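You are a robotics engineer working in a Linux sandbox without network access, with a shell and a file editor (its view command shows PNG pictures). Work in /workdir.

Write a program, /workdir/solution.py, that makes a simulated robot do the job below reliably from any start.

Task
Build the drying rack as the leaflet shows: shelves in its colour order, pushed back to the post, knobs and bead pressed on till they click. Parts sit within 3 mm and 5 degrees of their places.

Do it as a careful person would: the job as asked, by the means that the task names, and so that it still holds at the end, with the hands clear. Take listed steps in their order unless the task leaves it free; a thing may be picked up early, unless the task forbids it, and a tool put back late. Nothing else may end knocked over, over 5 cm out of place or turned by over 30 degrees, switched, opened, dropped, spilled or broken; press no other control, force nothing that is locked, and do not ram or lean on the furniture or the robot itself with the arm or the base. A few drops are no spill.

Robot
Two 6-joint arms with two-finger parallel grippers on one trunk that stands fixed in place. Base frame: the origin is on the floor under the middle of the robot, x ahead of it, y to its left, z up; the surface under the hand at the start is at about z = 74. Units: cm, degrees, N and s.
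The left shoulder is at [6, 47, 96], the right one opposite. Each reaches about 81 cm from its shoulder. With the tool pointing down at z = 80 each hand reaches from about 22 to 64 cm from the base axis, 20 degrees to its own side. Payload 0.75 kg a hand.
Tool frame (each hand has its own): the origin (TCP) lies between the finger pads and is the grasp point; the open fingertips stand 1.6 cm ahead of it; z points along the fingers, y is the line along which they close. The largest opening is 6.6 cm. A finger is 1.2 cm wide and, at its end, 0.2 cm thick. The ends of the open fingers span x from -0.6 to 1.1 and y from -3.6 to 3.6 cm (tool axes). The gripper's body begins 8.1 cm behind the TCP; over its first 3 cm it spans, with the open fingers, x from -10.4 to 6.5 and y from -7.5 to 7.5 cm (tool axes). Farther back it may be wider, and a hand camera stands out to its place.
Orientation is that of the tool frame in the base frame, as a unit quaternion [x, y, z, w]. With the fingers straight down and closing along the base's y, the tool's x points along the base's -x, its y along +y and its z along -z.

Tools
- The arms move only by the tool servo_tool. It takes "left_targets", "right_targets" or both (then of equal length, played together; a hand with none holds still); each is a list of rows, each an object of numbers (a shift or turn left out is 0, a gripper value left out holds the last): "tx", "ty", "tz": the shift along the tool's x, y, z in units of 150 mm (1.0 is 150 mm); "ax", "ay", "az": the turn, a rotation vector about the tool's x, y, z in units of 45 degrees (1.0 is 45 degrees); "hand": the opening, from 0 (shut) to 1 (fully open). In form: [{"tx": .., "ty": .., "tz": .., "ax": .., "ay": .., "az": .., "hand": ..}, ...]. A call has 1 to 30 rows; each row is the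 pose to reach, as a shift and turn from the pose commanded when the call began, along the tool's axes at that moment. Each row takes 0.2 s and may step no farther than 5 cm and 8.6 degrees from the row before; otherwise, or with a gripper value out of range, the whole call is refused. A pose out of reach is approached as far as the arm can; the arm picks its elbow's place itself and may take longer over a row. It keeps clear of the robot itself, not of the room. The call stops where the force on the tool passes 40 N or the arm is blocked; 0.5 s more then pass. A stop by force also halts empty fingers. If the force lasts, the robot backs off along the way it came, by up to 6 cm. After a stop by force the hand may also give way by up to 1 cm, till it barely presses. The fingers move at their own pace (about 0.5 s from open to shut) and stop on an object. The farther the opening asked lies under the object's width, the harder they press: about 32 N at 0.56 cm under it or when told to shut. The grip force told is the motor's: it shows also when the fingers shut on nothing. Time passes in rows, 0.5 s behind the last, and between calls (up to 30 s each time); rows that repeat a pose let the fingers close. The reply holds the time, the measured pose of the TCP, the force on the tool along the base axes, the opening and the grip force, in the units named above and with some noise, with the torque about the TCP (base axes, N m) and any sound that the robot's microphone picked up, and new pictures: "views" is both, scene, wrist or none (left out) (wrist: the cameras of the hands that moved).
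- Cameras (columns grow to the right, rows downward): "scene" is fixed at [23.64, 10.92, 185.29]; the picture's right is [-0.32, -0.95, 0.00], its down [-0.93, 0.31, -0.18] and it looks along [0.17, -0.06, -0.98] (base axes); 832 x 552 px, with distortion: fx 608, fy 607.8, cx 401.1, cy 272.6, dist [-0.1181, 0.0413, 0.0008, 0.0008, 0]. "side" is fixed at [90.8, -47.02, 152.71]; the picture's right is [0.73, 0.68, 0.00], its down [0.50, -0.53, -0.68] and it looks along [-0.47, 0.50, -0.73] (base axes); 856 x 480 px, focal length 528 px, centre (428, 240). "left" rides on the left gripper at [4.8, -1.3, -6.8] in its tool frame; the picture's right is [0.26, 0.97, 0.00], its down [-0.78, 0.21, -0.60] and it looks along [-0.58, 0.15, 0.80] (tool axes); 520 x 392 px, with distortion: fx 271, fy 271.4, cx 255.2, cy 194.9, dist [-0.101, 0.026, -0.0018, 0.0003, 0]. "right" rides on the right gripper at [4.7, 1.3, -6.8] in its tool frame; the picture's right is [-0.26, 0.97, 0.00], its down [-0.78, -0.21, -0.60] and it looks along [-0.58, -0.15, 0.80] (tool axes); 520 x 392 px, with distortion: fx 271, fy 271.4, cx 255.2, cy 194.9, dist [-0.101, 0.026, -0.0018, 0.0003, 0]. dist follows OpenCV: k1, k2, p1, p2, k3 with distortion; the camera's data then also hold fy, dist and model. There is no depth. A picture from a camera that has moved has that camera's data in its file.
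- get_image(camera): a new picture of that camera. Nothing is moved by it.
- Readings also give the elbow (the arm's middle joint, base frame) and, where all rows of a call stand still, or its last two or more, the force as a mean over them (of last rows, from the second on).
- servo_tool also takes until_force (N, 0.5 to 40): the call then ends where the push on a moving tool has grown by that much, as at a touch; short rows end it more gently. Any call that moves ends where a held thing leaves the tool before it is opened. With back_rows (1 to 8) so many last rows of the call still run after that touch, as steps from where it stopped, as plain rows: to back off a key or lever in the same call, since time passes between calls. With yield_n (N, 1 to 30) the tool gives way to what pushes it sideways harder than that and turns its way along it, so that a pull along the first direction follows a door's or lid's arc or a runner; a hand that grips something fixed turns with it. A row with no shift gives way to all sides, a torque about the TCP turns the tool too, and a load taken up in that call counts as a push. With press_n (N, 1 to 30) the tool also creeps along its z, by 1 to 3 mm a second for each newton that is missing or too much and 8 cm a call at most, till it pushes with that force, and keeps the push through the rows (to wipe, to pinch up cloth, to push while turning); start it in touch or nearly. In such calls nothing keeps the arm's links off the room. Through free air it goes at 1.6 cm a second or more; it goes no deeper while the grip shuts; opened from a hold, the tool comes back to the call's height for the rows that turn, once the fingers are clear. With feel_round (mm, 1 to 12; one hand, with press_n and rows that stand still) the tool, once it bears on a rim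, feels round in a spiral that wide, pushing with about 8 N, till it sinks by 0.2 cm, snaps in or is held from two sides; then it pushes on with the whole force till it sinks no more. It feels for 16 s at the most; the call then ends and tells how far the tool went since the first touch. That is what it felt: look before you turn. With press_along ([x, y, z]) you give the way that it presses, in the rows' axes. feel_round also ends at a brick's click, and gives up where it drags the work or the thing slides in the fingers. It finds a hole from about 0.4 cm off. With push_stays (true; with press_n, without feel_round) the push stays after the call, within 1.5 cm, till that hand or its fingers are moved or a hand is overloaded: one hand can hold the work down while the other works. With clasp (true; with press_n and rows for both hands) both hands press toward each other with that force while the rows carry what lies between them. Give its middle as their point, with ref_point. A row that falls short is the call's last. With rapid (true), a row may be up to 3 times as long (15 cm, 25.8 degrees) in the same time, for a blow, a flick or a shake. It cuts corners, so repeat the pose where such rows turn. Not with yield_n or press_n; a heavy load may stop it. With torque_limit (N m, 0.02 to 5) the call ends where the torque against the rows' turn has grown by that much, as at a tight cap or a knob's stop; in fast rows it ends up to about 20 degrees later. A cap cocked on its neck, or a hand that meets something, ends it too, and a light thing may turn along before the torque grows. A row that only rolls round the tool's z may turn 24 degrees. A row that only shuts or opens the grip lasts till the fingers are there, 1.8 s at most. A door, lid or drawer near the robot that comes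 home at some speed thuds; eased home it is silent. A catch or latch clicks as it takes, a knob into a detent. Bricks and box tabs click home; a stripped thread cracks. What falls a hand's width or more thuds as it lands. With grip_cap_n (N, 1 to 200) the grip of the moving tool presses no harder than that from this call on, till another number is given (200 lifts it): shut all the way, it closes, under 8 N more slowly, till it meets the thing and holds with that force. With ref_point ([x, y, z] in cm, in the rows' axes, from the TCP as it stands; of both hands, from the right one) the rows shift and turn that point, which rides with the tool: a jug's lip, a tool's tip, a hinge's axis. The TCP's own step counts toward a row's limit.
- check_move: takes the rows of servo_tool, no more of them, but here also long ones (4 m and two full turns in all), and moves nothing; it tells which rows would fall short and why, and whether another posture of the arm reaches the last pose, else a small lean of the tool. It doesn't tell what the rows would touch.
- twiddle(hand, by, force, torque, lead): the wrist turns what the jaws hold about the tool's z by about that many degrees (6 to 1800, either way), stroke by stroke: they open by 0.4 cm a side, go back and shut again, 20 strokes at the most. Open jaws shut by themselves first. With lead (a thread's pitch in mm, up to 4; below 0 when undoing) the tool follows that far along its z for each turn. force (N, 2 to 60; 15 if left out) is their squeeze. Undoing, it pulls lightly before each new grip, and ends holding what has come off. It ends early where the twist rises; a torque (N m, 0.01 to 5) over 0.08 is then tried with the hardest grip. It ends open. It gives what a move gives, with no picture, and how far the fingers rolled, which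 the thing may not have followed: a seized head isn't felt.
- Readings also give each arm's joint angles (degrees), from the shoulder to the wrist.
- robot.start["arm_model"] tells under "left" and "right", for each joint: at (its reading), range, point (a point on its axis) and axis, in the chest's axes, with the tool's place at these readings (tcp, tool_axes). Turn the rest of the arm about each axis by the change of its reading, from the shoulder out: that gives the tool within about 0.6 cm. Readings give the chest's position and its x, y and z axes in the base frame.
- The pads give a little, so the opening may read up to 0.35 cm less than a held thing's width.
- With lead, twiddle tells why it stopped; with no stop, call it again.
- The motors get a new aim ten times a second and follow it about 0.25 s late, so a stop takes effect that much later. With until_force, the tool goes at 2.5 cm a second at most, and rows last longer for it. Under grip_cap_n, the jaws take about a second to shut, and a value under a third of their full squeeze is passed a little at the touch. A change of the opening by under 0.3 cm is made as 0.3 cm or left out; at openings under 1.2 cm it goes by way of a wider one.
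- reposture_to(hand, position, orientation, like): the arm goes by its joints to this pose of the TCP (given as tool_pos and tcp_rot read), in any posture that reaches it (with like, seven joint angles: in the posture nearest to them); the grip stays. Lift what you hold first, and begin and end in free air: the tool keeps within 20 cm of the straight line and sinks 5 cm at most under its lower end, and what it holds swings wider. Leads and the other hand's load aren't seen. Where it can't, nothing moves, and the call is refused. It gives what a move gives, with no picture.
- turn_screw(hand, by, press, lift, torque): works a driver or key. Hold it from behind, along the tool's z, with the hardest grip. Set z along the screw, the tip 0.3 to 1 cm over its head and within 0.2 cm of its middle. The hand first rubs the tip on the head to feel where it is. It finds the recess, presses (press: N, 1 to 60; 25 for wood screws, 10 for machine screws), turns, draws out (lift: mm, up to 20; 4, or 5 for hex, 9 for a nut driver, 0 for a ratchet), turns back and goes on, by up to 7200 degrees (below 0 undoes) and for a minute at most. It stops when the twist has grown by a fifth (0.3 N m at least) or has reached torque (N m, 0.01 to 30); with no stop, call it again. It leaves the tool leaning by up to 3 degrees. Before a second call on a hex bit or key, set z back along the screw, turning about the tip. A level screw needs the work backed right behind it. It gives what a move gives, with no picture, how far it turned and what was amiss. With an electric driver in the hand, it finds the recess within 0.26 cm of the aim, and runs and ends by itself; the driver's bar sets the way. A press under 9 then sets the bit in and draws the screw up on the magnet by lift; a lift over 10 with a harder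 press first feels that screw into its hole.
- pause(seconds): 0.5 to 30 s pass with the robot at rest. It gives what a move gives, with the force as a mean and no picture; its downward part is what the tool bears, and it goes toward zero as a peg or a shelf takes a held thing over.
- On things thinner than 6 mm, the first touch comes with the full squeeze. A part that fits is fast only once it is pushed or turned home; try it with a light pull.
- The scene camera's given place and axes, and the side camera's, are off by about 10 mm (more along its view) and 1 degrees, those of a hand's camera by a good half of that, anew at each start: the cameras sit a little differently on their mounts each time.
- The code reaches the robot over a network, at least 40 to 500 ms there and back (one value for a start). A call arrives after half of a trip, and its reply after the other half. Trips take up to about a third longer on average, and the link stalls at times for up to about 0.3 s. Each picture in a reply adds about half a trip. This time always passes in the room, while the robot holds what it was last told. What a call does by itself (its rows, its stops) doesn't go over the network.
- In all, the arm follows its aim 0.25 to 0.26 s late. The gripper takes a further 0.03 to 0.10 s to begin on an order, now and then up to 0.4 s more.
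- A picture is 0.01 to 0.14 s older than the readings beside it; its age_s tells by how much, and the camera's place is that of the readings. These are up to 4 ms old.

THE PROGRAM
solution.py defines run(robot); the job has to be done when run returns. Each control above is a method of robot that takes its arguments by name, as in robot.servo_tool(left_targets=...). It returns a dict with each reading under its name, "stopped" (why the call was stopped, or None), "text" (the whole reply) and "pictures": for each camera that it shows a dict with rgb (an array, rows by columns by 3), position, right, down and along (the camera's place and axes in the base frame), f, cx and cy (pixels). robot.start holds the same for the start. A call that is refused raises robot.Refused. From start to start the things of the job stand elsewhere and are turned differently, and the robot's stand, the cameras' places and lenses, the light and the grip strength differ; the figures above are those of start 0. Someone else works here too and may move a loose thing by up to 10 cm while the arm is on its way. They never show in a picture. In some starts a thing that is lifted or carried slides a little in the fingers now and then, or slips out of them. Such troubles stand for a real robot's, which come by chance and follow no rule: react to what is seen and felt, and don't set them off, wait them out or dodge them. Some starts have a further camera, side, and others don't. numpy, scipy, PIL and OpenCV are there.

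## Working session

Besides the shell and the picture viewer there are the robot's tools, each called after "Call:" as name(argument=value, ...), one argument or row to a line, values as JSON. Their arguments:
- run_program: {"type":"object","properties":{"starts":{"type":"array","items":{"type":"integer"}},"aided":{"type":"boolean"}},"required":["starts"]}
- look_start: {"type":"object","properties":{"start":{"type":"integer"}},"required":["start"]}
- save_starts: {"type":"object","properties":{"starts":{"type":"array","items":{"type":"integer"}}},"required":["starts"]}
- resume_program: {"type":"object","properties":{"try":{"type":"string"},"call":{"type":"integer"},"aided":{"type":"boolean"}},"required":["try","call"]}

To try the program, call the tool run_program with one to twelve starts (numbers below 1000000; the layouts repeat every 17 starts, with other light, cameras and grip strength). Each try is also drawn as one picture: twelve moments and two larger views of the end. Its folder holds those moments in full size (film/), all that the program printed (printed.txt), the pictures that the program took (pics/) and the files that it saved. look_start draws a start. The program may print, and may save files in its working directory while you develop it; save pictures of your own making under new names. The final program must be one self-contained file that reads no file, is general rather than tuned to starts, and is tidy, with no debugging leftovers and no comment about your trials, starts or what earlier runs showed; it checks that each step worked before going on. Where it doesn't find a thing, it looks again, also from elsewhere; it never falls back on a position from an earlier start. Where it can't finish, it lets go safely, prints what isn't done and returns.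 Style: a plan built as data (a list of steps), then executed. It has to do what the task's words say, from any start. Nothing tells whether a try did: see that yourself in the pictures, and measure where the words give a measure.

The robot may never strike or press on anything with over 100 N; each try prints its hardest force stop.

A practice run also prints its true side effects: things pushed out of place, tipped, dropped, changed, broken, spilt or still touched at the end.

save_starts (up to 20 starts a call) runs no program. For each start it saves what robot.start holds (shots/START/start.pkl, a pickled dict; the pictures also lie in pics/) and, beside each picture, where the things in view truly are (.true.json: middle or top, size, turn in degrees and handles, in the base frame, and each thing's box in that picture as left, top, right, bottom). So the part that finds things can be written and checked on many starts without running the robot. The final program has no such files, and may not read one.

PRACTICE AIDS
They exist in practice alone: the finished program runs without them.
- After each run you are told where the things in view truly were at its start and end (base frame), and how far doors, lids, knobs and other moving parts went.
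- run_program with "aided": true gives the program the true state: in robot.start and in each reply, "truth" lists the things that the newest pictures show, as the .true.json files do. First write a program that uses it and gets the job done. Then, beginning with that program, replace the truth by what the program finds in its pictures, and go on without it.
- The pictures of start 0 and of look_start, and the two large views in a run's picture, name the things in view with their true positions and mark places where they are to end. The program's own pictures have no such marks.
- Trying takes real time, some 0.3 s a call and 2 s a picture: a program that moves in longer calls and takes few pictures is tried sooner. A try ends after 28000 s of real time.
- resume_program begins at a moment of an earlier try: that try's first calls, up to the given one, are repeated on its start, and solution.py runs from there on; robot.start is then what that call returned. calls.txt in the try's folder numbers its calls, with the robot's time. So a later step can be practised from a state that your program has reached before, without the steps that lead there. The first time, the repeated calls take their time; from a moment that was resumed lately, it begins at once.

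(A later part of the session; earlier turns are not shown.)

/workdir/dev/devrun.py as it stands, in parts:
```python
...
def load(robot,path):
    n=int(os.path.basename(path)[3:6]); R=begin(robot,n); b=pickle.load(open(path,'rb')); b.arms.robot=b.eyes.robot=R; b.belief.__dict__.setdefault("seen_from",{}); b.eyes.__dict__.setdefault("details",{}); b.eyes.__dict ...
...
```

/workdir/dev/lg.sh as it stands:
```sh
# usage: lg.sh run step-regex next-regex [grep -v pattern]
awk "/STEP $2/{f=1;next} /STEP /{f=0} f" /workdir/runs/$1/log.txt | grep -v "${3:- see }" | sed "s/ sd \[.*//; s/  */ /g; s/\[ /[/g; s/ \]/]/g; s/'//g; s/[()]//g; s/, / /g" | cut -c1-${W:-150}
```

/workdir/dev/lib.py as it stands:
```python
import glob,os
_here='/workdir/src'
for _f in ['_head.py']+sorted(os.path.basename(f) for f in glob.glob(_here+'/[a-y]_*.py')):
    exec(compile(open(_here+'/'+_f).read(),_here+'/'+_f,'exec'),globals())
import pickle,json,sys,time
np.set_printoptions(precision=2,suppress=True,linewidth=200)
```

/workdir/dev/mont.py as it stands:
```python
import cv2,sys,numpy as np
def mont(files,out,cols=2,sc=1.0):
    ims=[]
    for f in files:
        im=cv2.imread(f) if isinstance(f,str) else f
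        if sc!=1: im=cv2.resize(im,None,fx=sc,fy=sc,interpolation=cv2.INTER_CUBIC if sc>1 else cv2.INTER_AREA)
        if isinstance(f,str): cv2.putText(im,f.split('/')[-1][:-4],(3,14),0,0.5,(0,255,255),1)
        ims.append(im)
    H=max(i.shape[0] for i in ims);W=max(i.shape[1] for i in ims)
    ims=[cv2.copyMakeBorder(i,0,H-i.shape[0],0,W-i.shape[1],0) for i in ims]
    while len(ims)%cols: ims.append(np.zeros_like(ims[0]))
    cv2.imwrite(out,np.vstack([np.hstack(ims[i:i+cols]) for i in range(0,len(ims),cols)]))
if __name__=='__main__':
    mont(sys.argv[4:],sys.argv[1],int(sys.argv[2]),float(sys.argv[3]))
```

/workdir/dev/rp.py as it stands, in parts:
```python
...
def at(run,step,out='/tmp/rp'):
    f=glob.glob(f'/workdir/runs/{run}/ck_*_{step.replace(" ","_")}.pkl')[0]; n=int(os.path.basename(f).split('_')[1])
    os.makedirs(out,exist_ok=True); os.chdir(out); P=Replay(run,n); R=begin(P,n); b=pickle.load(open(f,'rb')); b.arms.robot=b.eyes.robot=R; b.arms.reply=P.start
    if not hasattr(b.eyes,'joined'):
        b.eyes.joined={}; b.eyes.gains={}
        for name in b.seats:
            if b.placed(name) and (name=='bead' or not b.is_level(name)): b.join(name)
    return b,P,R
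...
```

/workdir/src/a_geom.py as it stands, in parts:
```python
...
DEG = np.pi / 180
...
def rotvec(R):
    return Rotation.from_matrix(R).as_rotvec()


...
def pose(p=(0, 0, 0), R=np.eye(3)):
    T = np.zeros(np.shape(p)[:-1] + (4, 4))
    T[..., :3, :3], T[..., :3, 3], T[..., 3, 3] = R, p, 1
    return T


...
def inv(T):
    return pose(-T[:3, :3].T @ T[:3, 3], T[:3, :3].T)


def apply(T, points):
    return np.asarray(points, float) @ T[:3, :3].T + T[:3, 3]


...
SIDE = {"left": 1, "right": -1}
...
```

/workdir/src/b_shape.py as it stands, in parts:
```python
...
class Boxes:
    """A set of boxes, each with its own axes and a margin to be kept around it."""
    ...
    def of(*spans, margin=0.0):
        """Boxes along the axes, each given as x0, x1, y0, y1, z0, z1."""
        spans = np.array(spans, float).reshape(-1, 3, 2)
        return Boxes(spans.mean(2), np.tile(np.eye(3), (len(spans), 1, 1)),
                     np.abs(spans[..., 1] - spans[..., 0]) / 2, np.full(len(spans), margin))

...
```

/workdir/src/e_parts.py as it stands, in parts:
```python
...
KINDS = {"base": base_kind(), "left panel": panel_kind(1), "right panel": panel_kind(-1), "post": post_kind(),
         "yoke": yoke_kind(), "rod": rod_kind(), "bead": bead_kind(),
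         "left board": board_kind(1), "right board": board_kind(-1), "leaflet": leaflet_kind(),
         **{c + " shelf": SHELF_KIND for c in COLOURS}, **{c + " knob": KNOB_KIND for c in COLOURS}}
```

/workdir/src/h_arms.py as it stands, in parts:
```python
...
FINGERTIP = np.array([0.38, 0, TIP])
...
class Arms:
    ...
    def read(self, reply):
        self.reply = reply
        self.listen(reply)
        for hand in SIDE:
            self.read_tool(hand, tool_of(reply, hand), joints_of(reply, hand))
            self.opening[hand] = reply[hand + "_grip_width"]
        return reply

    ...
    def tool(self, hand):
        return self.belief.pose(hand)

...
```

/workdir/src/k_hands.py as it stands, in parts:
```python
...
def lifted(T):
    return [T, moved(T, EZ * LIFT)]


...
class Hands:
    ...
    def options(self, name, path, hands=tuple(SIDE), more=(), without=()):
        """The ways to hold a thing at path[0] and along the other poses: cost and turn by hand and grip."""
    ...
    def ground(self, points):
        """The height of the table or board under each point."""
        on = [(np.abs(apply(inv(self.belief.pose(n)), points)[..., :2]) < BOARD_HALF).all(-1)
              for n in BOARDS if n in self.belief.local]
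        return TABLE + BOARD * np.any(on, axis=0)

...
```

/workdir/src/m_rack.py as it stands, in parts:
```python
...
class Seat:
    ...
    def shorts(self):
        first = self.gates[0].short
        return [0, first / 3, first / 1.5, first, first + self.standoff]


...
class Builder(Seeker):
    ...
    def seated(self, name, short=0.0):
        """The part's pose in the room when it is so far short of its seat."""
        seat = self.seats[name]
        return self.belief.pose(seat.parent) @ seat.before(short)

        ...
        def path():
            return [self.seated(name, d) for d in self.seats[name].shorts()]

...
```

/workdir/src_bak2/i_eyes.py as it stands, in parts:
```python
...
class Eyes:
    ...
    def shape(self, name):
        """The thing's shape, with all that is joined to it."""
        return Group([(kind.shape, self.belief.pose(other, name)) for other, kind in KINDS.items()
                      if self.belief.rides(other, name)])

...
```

```bash
cd /workdir; W=175 bash dev/lg.sh 044_start100 bead | sed -n '1,6p;17,26p'; echo;  W=105 bash dev/lg.sh 044_start88 bead | sed -n '1,5p;19,45p' | cut -d' ' -f2,4-; sed -n 32,40p dev/devrun.py | cut -c1-420
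```

```text
 243 344.6 note choice bead right cost 0.7 grip 6 stops 2
 245 349.8 TROUBLE the bead is not where it was
 253 362.7 spot scene bead [0.88 0.0 0.0] [44.8 -28.4 75.7] 
 255 367.7 note fits [0.69 0.75 0.68 0.71 0.64 0.58 0.68 0.83 0.76 0.47 0.8 0.83 0.82 0.78 0.51 0.57 0.88 0.93 0.94]
 255 367.7 hole bead 0.94 slant 0.29
 255 367.7 note lie 18 lead 0.10 slant 0.29
 280 404.0 nose 1.60 [0.15 0.21 -0.] [0.29 -0.01 1.82] [5.7 2.5 1.1] lean 0.14
 281 406.3 nose 0.29 [0.05 0.02 -0.] [-0.15 -0.02 -0.01] [-8.5 -6.7 -1.2] lean 0.14
 282 406.3 nose 0.28 [0.02 0.05 -0.] [-0.08 -0.03 0.03] [-8.5 -6.7 -1.2] lean 0.12
 283 407.9 press 2 sunk 0.07 right [0.14 0.08 0.08 -0.14 -0.35 -0.12] [-0.8 -5.1 -0.8] left [0.16 -0.07 0.29 0.01 -0.4  -0.22] [-7.7 7.0 -2.3]
 284 409.4 press 4 sunk 0.20 right [-0.02 0.14 0.02 -0.17 -0.05 0.04] [-6.1 -8.2 -0.9] left [-0.08 0.02 -0.22 0.33 -0.14 0.12] [0.0 5.5 1.6]
 288 414.4 seat bead [0.01 -0.01 0.13 -1.23 -0.63 -0.08]
 291 417.7 seat rod [-0.13 -0.03 -0.06 0.02 0.5 0.18]
 297 425.3 miss poke [0.02 -0.1 0.28]
 303 432.7 miss poke [-0.09 0.11 0.]
 304 434.1 press 2 sunk 0.04 right [-0.01 0.04 0.03 0.14 0.03 -0.08] [-1.5 -3.9 -1.3] left [0.1  0.01 0.04 0.08 -0.23 0.09] [-3.8 6.6 -2.3]

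288 note choice bead right cost 0.6 grip 6 stops 2
290 TROUBLE the bead is not where it was
298 spot scene bead [0.97 0.0 0.0] [50.2 -12.2 75.7] 
300 note fits [0.58 0.62 0.61 0.59 0.59 0.61 0.57 0.86 0.78 0.5 0.86 0.85 0.86 0.84 0.77 0.8 0.87 
300 hole bead 1.03 slant 0.03
329 nose 1.82 [-0.08 0.15 0.] [-0.15 -0.07 0.15] [-0.7 -1.2 -0.1] lean -0.03
330 nose 0.99 [0.18 -0.65 -0.] [-1. -0.42 -0.62] [-10.6 -14.8 -0.8] lean -0.03
331 nose 1.22 [-0.1 -0.61 -0.] [-0.75 -1.15 -0.69] [-10.6 -14.8 -0.8] lean 0.22
332 nose 1.16 [0.39 0.02 -0.] [-0.84 -0.22 1.38] [-8.8 -13.3 -1.1] lean 0.22
333 nose 1.21 [0.26 -0.12 -0.] [-0.06 -0.61 1.81] [-8.8 -13.3 -1.1] lean 0.26
334 note wiggled
335 nose 1.09 [-0.05 -0.52 -0.] [1.95 1.09 1.02] [-5.6 -5.0 -1.6] lean 0.35
335 note peck bead 1.0 [0. 0.08] mouth [0.01 0.03 0.01]
337 nose 1.40 [-0.2 0.68 0.] [-0.19 5.27 0.19] [-7.2 -6.3 -0.8] lean -0.04
339 nose 1.66 [-0.26 -0.95 -0.] [1.5 0.87 -0.6] [-9.9 -9.6 -2.4] lean -0.11
341 nose 1.85 [-0.02 -0.56 -0.] [-3.57 -4.93 0.8] [5.7 5.2 2.7] lean -0.04
342 nose 0.92 [0.17 -0.49 -0.] [-0.81 -0.29 -0.46] [-11.8 -13.8 -1.0] lean -0.04
343 nose 1.18 [-0.03 -0.41 -0.] [-0.74 -1.29 -0.41] [-11.8 -13.8 -1.0] lean 0.19
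344 note wiggled
345 nose 1.15 [0.1 -0.27 -0.] [-0.52 0.22 0.01] [3.3 1.6 2.4] lean 0.06
345 note peck bead 1.0 [0.06 0.16] mouth [0.01 0.03 0.01]
347 nose 1.78 [-0.12 -0.33 -0.] [-0.83 0.22 -0.33] [-10.0 -9.2 -1.9] lean 0.02
349 nose 1.56 [-0.11 0.28 0.] [-0.21 -0.14 -0.69] [-2.3 -0.2 -0.2] lean 0.01
350 nose 0.88 [0.47 0.22 -0.] [-0.35 -0.41 2.41] [2.8 -2.1 3.9] lean 0.01
351 nose 0.94 [0.32 0.17 -0.] [-0.16 -0.63 3.47] [2.8 -2.1 3.9] lean 0.04
352 note wiggled
353 nose 0.56 [-0.01 0.18 0.] [-0.74 1.58 -0.01] [-8.9 -6.9 0.1] lean -0.24
354 nose 0.14 [0.02 0.21 0.] [-0.14 0.07 -0.46] [0.6 -1.1 0.5] lean -0.24
355 nose 0.17 [0.01 0.28 0.] [-0.99 0.23 -0.52] [0.6 -1.1 0.5] lean -0.22
356 press 2 sunk 0.05 right [0.06 0.05 0.28 -0.09 -0.31 -0.15] [-1.9 -4.9 -6.0] left [0.17 -0.07 0
357 press 4 sunk 0.12 right [0.  0.06 0.03 0.1  -0.36 0.09] [13.5 6.6 1.3] left [-0.04 -0.05 -0.03
361 seat bead [0.03 0. 0.05 -1.38 0.58 -0.05]
    elif kind=='press':
        b,sunk,N,goals=a
        log('  press',N,'sunk %.2f'%sunk,*[(hand,offset(goals[hand],b.arms.tool(hand))*U,b.arms.reply[hand+'_contact_force']) for hand in goals])
    elif kind=='spot':
        cam,name,sc,T=a; t=G.get('truth',{}).get(name)
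        log('  spot',cam,name,sc,'' if T is None else T[:3,3],'' if t is None or T is None else 'err %s %.0f'%(T[:3,3]-t[:3,3],gap(T,t)[1]/DEG))
    elif kind=='hole':
        view,name,T,ratio=a; u,v=view.project(T[:3,3]).astype(int); im=np.pad(np.uint8(view.rgb.clip(0,255)),((40,40),(40,40),(0,0)))[v:v+80,u:u+80,::-1]
        log('  hole',name,'%.2f slant %.2f'%(ratio,unit(inv(T)[:3,3])[2])); os.makedirs('ov',exist_ok=True); cv2.imwrite('ov/hole_%03d_%03d.png'%(G['robot'].n,ratio*100),im)
```

```bash
cd /workdir; cat > dev/t81.py <<'E'
from devrun import *
run,a,z=sys.argv[1],int(sys.argv[2]),int(sys.argv[3])
f=[f for f in sorted(glob.glob(f'/workdir/runs/{run}/ck_*.pkl'),key=lambda f:int(os.path.basename(f).split('_')[1])) if int(os.path.basename(f).split('_')[1])<=a][-1]
b=pickle.load(open(f,'rb')); B=inv(b.belief.pose('base'))
for c in pickle.load(open(f'/workdir/runs/{run}/calls.pkl','rb')):
    if a<=c[0]<=z and c[1]=='servo_tool':
        b.arms.read(c[3])
        for h in SIDE:
            if h+'_targets' in c[2]: print(c[0],h,len(c[2][h+'_targets']),apply(B@b.arms.tool(h),FINGERTIP).round(2),(B@b.arms.tool(h))[:3,2].round(2),c[3][h+'_grip_width'],c[3][h+'_contact_force'],c[3]['stopped'] or '')
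E
cd dev; python t81.py 044_start90 295 326; W=130 bash lg.sh 044_start90 bead XXX | awk '$1>=298 && $1<=327'
```

```text
295 right 8 [ 7.52 -0.26 17.57] [-0.44  0.02 -0.9 ] 2.05 [-4.4, -13.4, -0.6] 
297 right 9 [ 6.4   0.19 17.5 ] [-0.42  0.   -0.91] 2.05 [-10.8, -20.2, -1.8] 
299 left 1 [-10.17   0.56  17.79] [ 0.63  0.03 -0.77] 1.48 [3.1, 8.4, 0.7] 
300 left 7 [-12.66   0.46  20.95] [ 0.63  0.03 -0.78] 1.48 [11.4, -7.9, 0.2] 
301 left 1 [-12.78   0.52  20.98] [ 0.63  0.03 -0.78] 6.59 [9.8, -8.2, 0.5] 
302 right 1 [ 5.17 -0.56 17.87] [-0.43 -0.01 -0.9 ] 2.02 [-6.0, -7.2, 0.3] 
303 right 6 [ 5.5  -1.14 17.46] [-0.46 -0.01 -0.89] 2.02 [7.6, 1.8, 5.8] 
305 right 20 [-11.64 -15.28   3.4 ] [ 0.22  0.23 -0.95] 2.02 [-5.3, -7.9, 17.5] 
307 left 1 [-12.8    0.52  20.99] [ 0.63  0.04 -0.78] 6.59 [8.5, -5.9, -0.3] 
308 right 1 [-11.63 -15.28   3.38] [ 0.22  0.23 -0.95] 2.02 [-5.1, -9.1, 17.6] 
310 right 10 [-10.84 -14.21   2.47] [ 0.27  0.39 -0.88] 2.02 [2.2, 4.9, -2.6] 
312 right 8 [-11.34 -14.07   0.54] [ 0.25  0.4  -0.88] 2.02 [-5.7, -15.1, 1.0] 
313 right 14 [-11.52 -14.03  -0.28] [ 0.23  0.41 -0.88] 2.02 [5.4, 14.2, -3.8] 
314 right 1 [-11.52 -14.04  -0.28] [ 0.23  0.41 -0.88] 3.53 [5.7, 14.1, -3.2] 
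315 right 6 [-14.75 -15.32   5.42] [ 0.15  0.43 -0.89] 3.53 [4.9, 13.3, -3.2] 
316 right 1 [-14.76 -15.39   5.4 ] [ 0.15  0.43 -0.89] 6.59 [4.3, 15.2, -2.0] 
318 left 17 [-12.94  -0.54  22.62] [ 0.6   0.01 -0.8 ] 6.59 [0.1, -0.1, -4.5] 
320 left 1 [-12.94  -0.54  22.62] [ 0.6   0.01 -0.8 ] 6.59 [-0.1, 0.9, -4.2] 
321 right 1 [-14.77 -15.44   5.4 ] [ 0.15  0.43 -0.89] 6.59 [4.1, 15.3, -3.1] 
322 left 16 [-23.91 -41.62  26.09] [ 0.08  0.04 -1.  ] 6.59 [1.2, -8.2, 3.8] 
323 right 17 [ 13.02 -36.88  25.4 ] [-0.19  0.03 -0.98] 6.59 [0.5, 6.9, 2.9] 
325 left 5 [-23.92 -41.57  25.4 ] [ 0.06  0.02 -1.  ] 6.59 [0.1, 4.4, -2.0] 
326 right 4 [ 11.89 -37.04  25.73] [-0.15 -0.01 -0.99] 6.59 [-1.1, -5.2, -3.8] 
 298 466.0 see right rod sup 0.65 n 74 far 9 sur 60 [0.1 -0.27 -0.05 -1.5 0.37 -0.67]
 298 466.0 see right bead sup 0.71 n 46 far 10 sur 503 [-0.06 0.39 -0.01 27.84 -3.32 -4.57]
 298 466.0 nose 2.27 [0.02 0.02 0.] [27.77 -0.72 3.4] [-10.8 -20.2 -1.8] lean 3.02
 298 466.0 TROUBLE the move was refused: row 1 steps farther than a row can; nothing moved
 304 473.8 see right bead sup 0.64 n 79 far 10 sur 4 [-0.03 -0.07 0.52 11.25 0.94 -2.56]
 306 479.1 see right bead sup 0.67 n 108 far 10 sur 37 [0.01 0.05 -0.07 11.36 -7.61 -1.83]
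 306 479.1 TROUBLE out of the right arms reach
 309 481.2 see right bead sup 0.68 n 108 far 10 sur 0 [-0.01 -0.02 0.05 0.18 -0.71 0.32]
 311 484.4 see right bead sup 0.71 n 105 far 10 sur 1 [0.01 -0.01 0.08 0.32 0.15 -0.03]
 317 494.6 see right bead sup 0.80 n 87 far 17 sur 12 [0.58 -0.51 -0.52 0.42 0. -0.07]
 317 494.6 note choice rod left cost 1.4 grip 1 stops 2
 319 499.1 see left rod sup 0.34 n 68 far 17 sur 175 [-1.32 0.84 1.53 15.68 6.48 3.31]
 319 499.1 TROUBLE the rod is not where it was
 324 509.4 see scene base sup 0.03 n 503 far 104 sur 1 [0.01 0.01 0. -0.1 -0.01 0.05]
 324 509.4 see scene left board sup 0.81 n 277 far 120 sur 2 [0.09 0.06 -0.03 -0.19 -0.29 0.12]
 324 509.4 see scene right board sup 0.85 n 310 far 115 sur 2 [-0.11 0.03 -0.28 -0.16 0.53 -0.06]
 324 509.4 see scene blue shelf sup 0.83 n 465 far 118 sur 1 [-0.02 -0. 0.05 -0.03 0.11 -0.03]
 324 509.4 see scene green shelf sup 0.87 n 490 far 117 sur 0 [0.01 0.01 0.01 0.06 0.25 -0.06]
 324 509.4 see scene yellow shelf sup 0.78 n 457 far 125 sur 0 [-0.04 -0.01 0.11 -0.18 0.22 -0.09]
 324 509.4 see scene red shelf sup 0.91 n 535 far 113 sur 0 [-0. 0.01 -0.03 0.05 0.19 -0.08]
 327 513.2 spot scene base [] 
```

```bash
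cd /workdir/dev; cat > t82.py <<'E'
from rp import *
b,P,R=at('044_start100','yellow shelf'); n='yellow shelf'
T=b.belief.pose(n); print(T[:3,3],rotvec(T[:3,:3])/DEG,T[:3,2]); print(b.clutter.centres[:,:2].round(0).tolist())
def show(T):
    o=b.options(n,lifted(T)); print({k:round(v[0],1) for k,v in o.items()})
show(T)
c=apply(T,KINDS[n].shape.corners); print(np.max(b.ground(c)-c[:,2]))
path=[b.seated(n,d) for d in b.seats[n].shorts()]; o=b.options(n,path); print('put',{k:round(float(v[0]),1) for k,v in o.items()})
b.clutter=Boxes.of(); show(T)
E
python t82.py; cd ..; W=130 bash dev/lg.sh 044_start98 "red knob" | cut -d' ' -f2,4- | grep -v "press [1-9] \|spot" | head -40
```

```text
[30.33 38.56 74.53] [  0.78   1.68 169.25] [0.01 0.02 1.  ]
[[36.0, 46.0], [56.0, -70.0], [56.0, -66.0], [56.0, -62.0], [56.0, -58.0], [60.0, -66.0], [60.0, -62.0], [60.0, -58.0], [60.0, -54.0], [60.0, -50.0], [64.0, -70.0], [64.0, -66.0], [64.0, -62.0], [64.0, -58.0], [64.0, -54.0], [64.0, -50.0], [68.0, -70.0], [68.0, -66.0], [68.0, -62.0], [68.0, -58.0], [68.0, -54.0], [68.0, -50.0], [72.0, -62.0], [72.0, -58.0], [72.0, -54.0], [76.0, -70.0], [80.0, -70.0]]
{}
0.009929286969381224
put {('left', 4): 3.2, ('left', 5): 2.6, ('left', 6): 1.3, ('left', 7): 1.1, ('left', 8): 0.2, ('left', 9): 0.3, ('left', 10): 0.1, ('left', 11): 0.1, ('left', 12): 0.1, ('left', 13): 0.1, ('left', 14): 0.2, ('left', 15): 0.2, ('left', 16): 0.3, ('left', 17): 0.3, ('left', 22): 4.3, ('left', 23): 3.9, ('left', 24): 2.0, ('left', 25): 1.6, ('left', 26): 0.7, ('left', 27): 0.7, ('left', 28): 0.2, ('left', 29): 0.3, ('left', 30): 0.1, ('left', 31): 0.1, ('left', 32): 0.2, ('left', 33): 0.2, ('left', 34): 0.4, ('left', 35): 0.4, ('right', 4): 2.0, ('right', 5): 0.9, ('right', 6): 0.8, ('right', 7): 0.3, ('right', 8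): 0.1, ('right', 9): 0.0, ('right', 10): 0.1, ('right', 11): 0.1, ('right', 12): 0.1, ('right', 13): 0.1, ('right', 14): 0.2, ('right', 15): 0.2, ('right', 16): 0.3, ('right', 17): 0.3, ('right', 22): 2.1, ('right', 23): 0.8, ('right', 24): 1.0, ('right', 25): 0.1, ('right', 26): 0.4, ('right', 27): 0.1, ('right', 28): 0.1, ('right', 29): 0.1, ('right', 30): 0.1, ('right', 31): 0.1, ('right', 32): 0.2, ('right', 33): 0.2, ('right', 34): 0.4, ('right', 35): 0.4}
{('left', 0): np.float64(0.9), ('left', 1): np.float64(0.9), ('left', 2): np.float64(1.0), ('left', 3): np.float64(1.0), ('left', 4): np.float64(0.8), ('left', 5): np.float64(0.8), ('left', 6): np.float64(0.6), ('left', 7): np.float64(0.6), ('left', 8): np.float64(0.4), ('left', 9): np.float64(0.4), ('left', 10): np.float64(0.2), ('left', 11): np.float64(0.3), ('left', 12): np.float64(0.2), ('left', 13): np.float64(0.2), ('left', 14): np.float64(0.3), ('left', 15): np.float64(0.3), ('left', 16): np.float64(0.4), ('left', 17): np.float64(0.4), ('left', 18): np.float64(0.9), ('left', 19): np.float64(0.9), ('left', 20): np.float64(1.0), ('left', 21): np.float64(1.0), ('left', 22): np.float64(0.9), ('left', 23): np.float64(0.9), ('left', 24): np.float64(0.7), ('left', 25): np.float64(0.8), ('left', 26): np.float64(0.5), ('left', 27): np.float64(0.6), ('left', 28): np.float64(0.4), ('left', 29): np.float64(0.4), ('left', 30): np.float64(0.3), ('left', 31): np.float64(0.3), ('left', 32): np.float64(0.3), ('left', 33): np.float64(0.3), ('left', 34): np.float64(0.4), ('left', 35): np.float64(0.4)}
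713 note fits [0.92 0.89 0.84 0.89 0.88 0.88 0.87 0.72 0.72 0.7 0.61 0.63 0.67 0.71 0.69 0.69 0.71 0.72 0.68]
713 hole red knob 0.94 slant 0.99
713 note lie 0 lead 0.24 slant 0.99
713 note choice red knob right cost 0.1 grip 2 stops 2
718 miss take [-0.05 -0.03 -0.15]
719 note grip red knob 1.97 for 2.10 force 32.9
725 nose 2.66 [0.09 0.26 -0.] [1.01 -0.59 0.06] [-8.6 -11.4 -3.7] lean -0.04
725 note peck red knob 1.0 [0. 0.] mouth [-0.01 0.01 0.02]
728 nose 1.69 [0.09 -0.01 -0.] [-0.21 -0.19 -0.32] [0.8 0.9 2.7] lean -0.03
729 nose 0.69 [-0.03 0.07 0.] [0.3 0.16 0.08] [1.4 2.7 3.2] lean -0.03
731 nose 0.67 [0.03 -0.01 -0.] [-1.92 2.45 -0.14] [1.4 2.7 3.2] lean -0.02
736 press 10 sunk 1.82 right [-0.16 0.01 -0.45 0.32 -0.29 -0.13] [1.7 4.6 15.6]
737 press 12 sunk 1.97 right [-0.19 0.08 -0.15 0.67 -0.41 -0.03] [-1.2 4.3 18.0]
738 press 14 sunk 1.98 right [-0.11 0.17 -0.01 -0.88 0.74 0.47] [-12.5 -10.0 15.7]
743 seat red knob [0.08 0.06 0.05 -0.39 0.12 -0.26]
745 seat red shelf [-0.04 0.18 -0.01 0.25 -0.79 -0.62]
751 miss poke [-0.01 0.06 0.28]
759 seat red shelf [-0.05 -2.43 -0.03 0.35 0.17 -0.06]
766 miss poke [0.03 -0.09 0.03]
769 seat red shelf [-0.06 -0.05 -0.02 0.29 -0.03 -0.07]
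769 TROUBLE the red knob has not clicked
779 note fits [0.51 0.49 0.44 0.43 0.42 0.4 0.38 0.39 0.45 0.48 0.52 0.53 0.43 0.39 0.47 0.47 0.48 0.46 0.42]
783 note fits [0 0 0 0 0 0 0 0 0 0 0 0 0 0 0 0 0 0 0]
789 note fits [0.41 0.45 0.46 0.42 0.43 0.47 0.4 0.55 0.51 0.51 0.5 0.47 0.48 0.48 0.5 0.48 0.44 0.51 0.56]
805 note fits [0.29 0.26 0.28 0.27 0.26 0.27 0.27 0.3 0.29 0.3 0.33 0.32 0.28 0.27 0.29 0.3 0.26 0.29 0.3]
815 miss poke [-0.04 0.05 -0.21]
819 ! servo_tool None {heard: snap}
823 seat red shelf [-0.02 -0.24 0. 0.26 0.11 -0.27]
```

```bash
cd /workdir; W=100 bash dev/lg.sh 044_start88 "red knob" | cut -d' ' -f2,4- | sed 's/lean.*//' | head -32; python dev/mont.py v/m.jpg 4 0.6 $(ls runs/044_start88/ov/8[45]* | head -8)
```

```text
833 spot scene red knob [0.39 0.18 0.16] [54.8 -34.4 74.9] 
835 note fits [0.91 0.87 0.85 0.82 0.85 0.82 0.85 0.68 0.69 0.67 0.67 0.68 0.68 0.68 0.68 0.
835 hole red knob 0.98 slant 0.97
835 note lie 0 lead 0.25 slant 0.97
835 note choice red knob right cost 0.5 grip 7 stops 2
842 miss take [-0.05 -0.2 -0.19]
843 note grip red knob 1.98 for 2.10 force 32.6
854 nose 2.46 [0.06 -0.46 0.] [-0.57 -2.21 0.62] [-5.8 -9.6 -0.1] 
854 note peck red knob 1.0 [0. 0.] mouth [0. 0.03 -0.]
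857 nose 0.97 [0.23 0.14 -0.] [-1.06 -0.41 -0.09] [2.4 6.1 2.2] 
860 nose 1.56 [0.13 -0.03 -0.] [0.85 -0.92 -0.01] [3.0 5.4 3.0] 
861 nose 1.20 [-0.11 0.09 -0.] [0.55 0.58 -0.01] [0.6 1.8 3.1] 
863 nose 1.20 [-0.12 0.1 -0.] [0.73 0.72 0.01] [0.6 1.8 3.1] 
864 nose 1.06 [0. 0.02 -0.] [0.22 0.35 0.14] [-1.1 -1.4 2.7] 
866 nose 1.09 [0. 0.02 -0.] [0.18 0.42 0.12] [-1.1 -1.4 2.7] 
867 note wiggled
869 nose 1.09 [0.03 0.07 -0.] [0.3 -0. -1.] [-2.0 -4.5 1.6] 
869 note peck red knob 1.0 [0. 0.] mouth [0. 0.03 0.01]
872 nose 1.92 [0.02 0.05 -0.] [0.06 0.04 -0.05] [1.9 5.5 1.7] 
873 nose 1.24 [-0.05 0.1 -0.] [0.36 0.6 -0.11] [1.2 2.0 3.5] 
875 nose 1.25 [-0.05 0.1 -0.] [0.58 0.79 -0.09] [1.2 2.0 3.5] 
876 nose 1.26 [-0.08 0.12 -0.] [0.49 0.71 -0.07] [1.2 1.3 3.6] 
878 nose 1.30 [-0.07 0.12 -0.] [0.65 0.81 -0.09] [1.2 1.3 3.6] 
879 note wiggled
881 nose 1.19 [0.18 0.05 -0.] [0.25 0.16 -1.14] [0.9 -0.9 2.3] 
881 note peck red knob 1.0 [0.06 0.08] mouth [0. 0.03 0.01]
884 nose 2.40 [-0.22 0.01 0.] [0.34 0.41 -0.23] [1.0 2.8 2.5] 
885 nose 1.12 [-0.14 0.04 0.] [0.45 0.65 -0.19] [0.2 1.5 3.5] 
887 nose 1.16 [-0.09 0.04 0.] [0.26 0.6 -0.11] [0.2 1.5 3.5] 
888 nose 1.06 [-0.13 0.08 0.] [0.48 0.55 0.11] [1.6 1.5 3.3] 
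890 nose 1.10 [-0.13 0.08 0.] [0.52 0.72 0.11] [1.6 1.5 3.3] 
891 note wiggled
```

View /workdir/v/m.jpg

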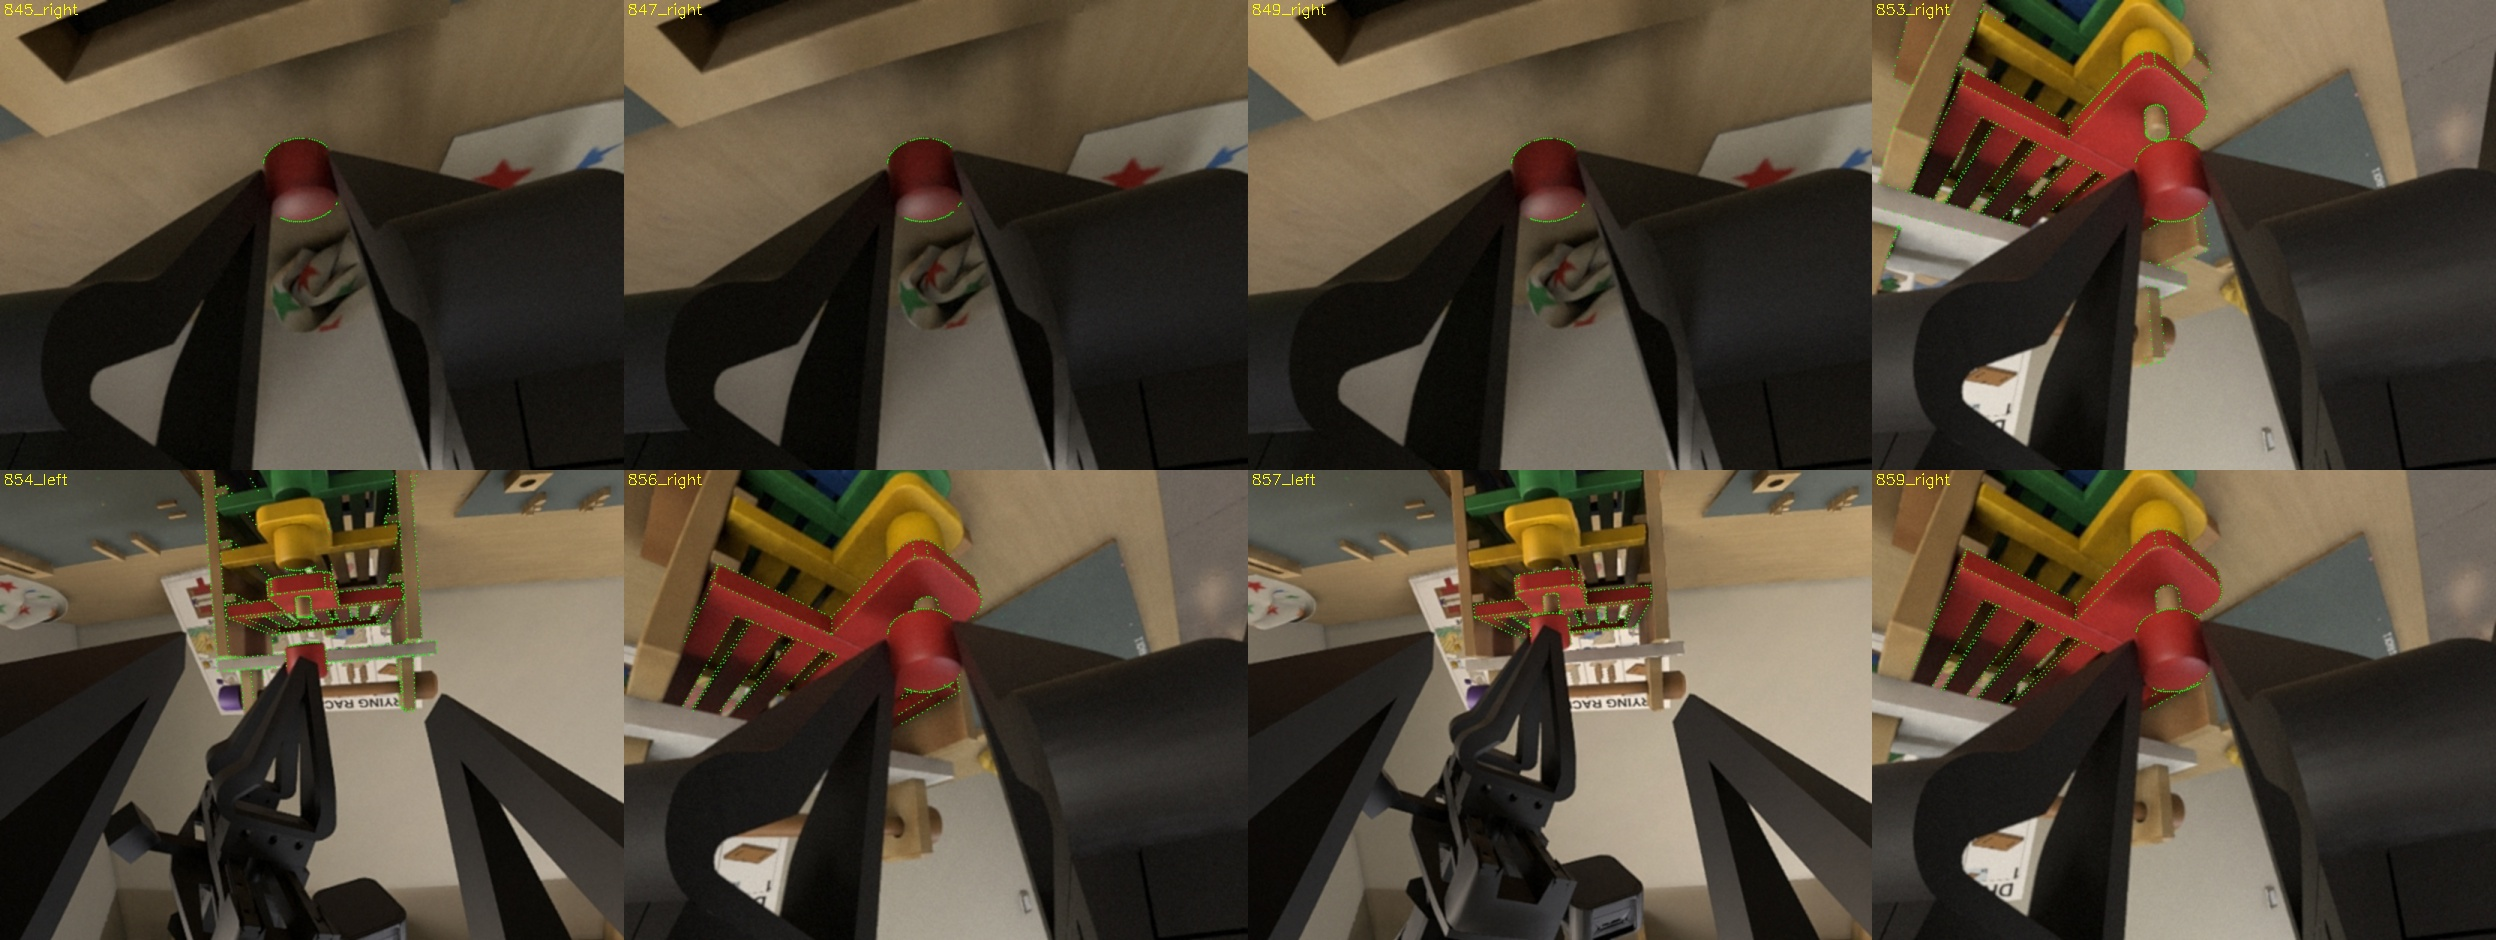

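```bash
cd /workdir; W=130 bash dev/lg.sh 044_start98 "red knob" | awk '$1>=751 && $1<=759 || $1>814'| cut -d' ' -f2,4-; cd dev; python t81.py 044_start98 748 757;python t81.py 044_start98 815 820; python t81.py 044_start88 870 880; W=100 bash lg.sh 044_start88 "red knob" | cut -d' ' -f2,4- | sed 's/lean.*//' | grep -v "press" | tail -22 | head -14
```

```text
751 miss poke [-0.01 0.06 0.28]
752 press 2 sunk 0.20 right [-0.13 -0.06 -0.2  -0.17 0.15 0.03] [2.7 3.3 3.7]
753 press 4 sunk 0.90 right [-0.08 -0.13 -0.69 -0.35 0.33 -0.17] [2.4 3.1 3.4]
754 press 6 sunk 1.94 right [-0.13 -0.28 -1.03 -1.58 0.62 0.15] [1.6 2.8 2.8]
755 press 8 sunk 2.92 right [-0.4  -0.14 -0.99 0.21 0.08 -0.09] [8.6 10.5 3.4]
759 seat red shelf [-0.05 -2.43 -0.03 0.35 0.17 -0.06]
815 miss poke [-0.04 0.05 -0.21]
816 press 2 sunk 0.54 left [-0.16 0.13 -0.54 0.44 0.44 -0.48] [1.9 -0.8 3.4]
817 press 4 sunk 1.28 left [-0.11 0.02 -0.74 0.88 0.76 -0.1] [0.4 0.0 3.4]
818 press 6 sunk 1.53 left [-0.08 0.03 -0.25 -0.6  -0.57 0.59] [6.4 -4.7 6.4]
819 ! servo_tool None {heard: snap}
819 press 8 sunk 1.73 left [-0.2  0.01 -0.21 -0.44 -0.41 -0.05] [1.6 -0.4 12.1]
823 seat red shelf [-0.02 -0.24 0. 0.26 0.11 -0.27]
748 right 1 [-0.09 -9.19 18.1 ] [-0.16 -0.03 -0.99] 0.0 [-2.2, -2.0, -4.8] 
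749 right 5 [-0.36 -9.33 16.46] [-0.17 -0.02 -0.98] 0.0 [2.2, 1.9, 3.1] 
750 right 4 [-0.3  -9.29 15.02] [-0.18 -0.03 -0.98] 0.0 [4.5, 6.5, 2.5] 
751 right 4 [-0.3  -9.32 14.13] [-0.18 -0.02 -0.98] 0.0 [-1.0, -1.0, -0.1] 
752 right 5 [-0.24 -9.45 13.93] [-0.18 -0.03 -0.98] 0.0 [2.7, 3.3, 3.7] 
753 right 4 [-0.16 -9.5  13.23] [-0.18 -0.03 -0.98] 0.0 [2.4, 3.1, 3.4] 
754 right 4 [ 0.04 -9.87 12.19] [-0.16 -0.03 -0.99] 0.0 [1.6, 2.8, 2.8] 
755 right 5 [ -0.15 -10.59  11.21] [-0.19 -0.02 -0.98] 0.0 [8.6, 10.5, 3.4] 
756 right 9 [ -0.26 -10.57  11.32] [-0.19 -0.02 -0.98] 0.0 [2.2, 3.8, -2.3] 
757 right 7 [  0.09 -10.58  15.35] [-0.2  -0.02 -0.98] 0.0 [-1.0, -1.1, -4.8] 
815 left 5 [ 0.38 -9.56 15.01] [ 0.5  -0.07 -0.86] 0.0 [3.2, -1.8, 1.1] 
816 left 4 [ 0.24 -9.73 14.46] [ 0.5  -0.08 -0.86] 0.0 [1.9, -0.8, 3.4] 
817 left 4 [ 0.33 -9.93 13.72] [ 0.49 -0.08 -0.87] 0.0 [0.4, 0.0, 3.4] 
818 left 5 [  0.37 -10.19  13.48] [ 0.51 -0.06 -0.86] 0.0 [6.4, -4.7, 6.4] 
819 left 5 [  0.37 -10.43  13.27] [ 0.51 -0.07 -0.86] 0.0 [1.6, -0.4, 12.1] 
820 left 8 [  0.51 -10.38  13.4 ] [ 0.52 -0.06 -0.85] 0.0 [-0.7, 1.1, -1.4] 
870 right 12 [ 0.22 -9.59 15.36] [-0.42  0.25 -0.87] 1.95 [1.9, 5.5, 1.7] 
873 right 6 [ 0.15 -9.53 14.71] [-0.42  0.26 -0.87] 1.95 [1.2, 2.0, 3.5] 
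876 right 6 [ 0.12 -9.52 14.76] [-0.42  0.26 -0.87] 1.95 [1.2, 1.3, 3.6] 
879 right 17 [ 0.37 -9.6  14.66] [-0.41  0.26 -0.87] 1.95 [0.9, -0.9, 2.3] 
992 note wiggled
994 nose 0.88 [0.03 -0.04 0.] [0.64 1.11 -1.52] [-4.3 -6.4 -0.8] 
994 note peck red knob 1.0 [-0.16 0.06] mouth [0.01 0.03 0.01]
997 nose 2.35 [-0.02 0.14 -0.] [0.42 0.62 -0.06] [-0.2 -0.8 1.2] 
998 nose 0.96 [-0.05 0.18 -0.] [0.28 0.44 -0.04] [0.1 2.5 3.2] 
1268.9 1.01 [-0.06 0.19 -0.] [-0.09 0.59 0.34] [0.1 2.5 3.2] 
1273.3 wiggled
1273.3 0.83 [-0. 0.01 -0.] [0.34 0.32 -0.46] [-1.1 -0.1 1.9] 
1275.4 0.65 [0.11 -0.02 0.] [-0.33 0.26 0.11] [-3.8 -4.6 0.1] 
1275.4 0.66 [0.04 0. 0.] [0.06 0.87 -0.05] [-3.8 -4.6 0.1] 
1277.1 2 sunk 0.47 right [-0.13 -0.22 -0.46 -0.52 0.32 0.09] [-3.1 -4.2 1.0]
1278.5 4 sunk 0.91 right [-0.08 0.09 -0.44 -0.07 -0.35 0.08] [1.8 2.2 5.5]
1279.8 6 sunk 1.23 right [-0.21 0.07 -0.32 -0.04 0.21 0.2] [-2.3 -2.7 6.1]
1281.2 8 sunk 1.50 right [-0.24 0.03 -0.27 -0.07 0.02 0.33] [-3.7 -0.6 9.9]
```

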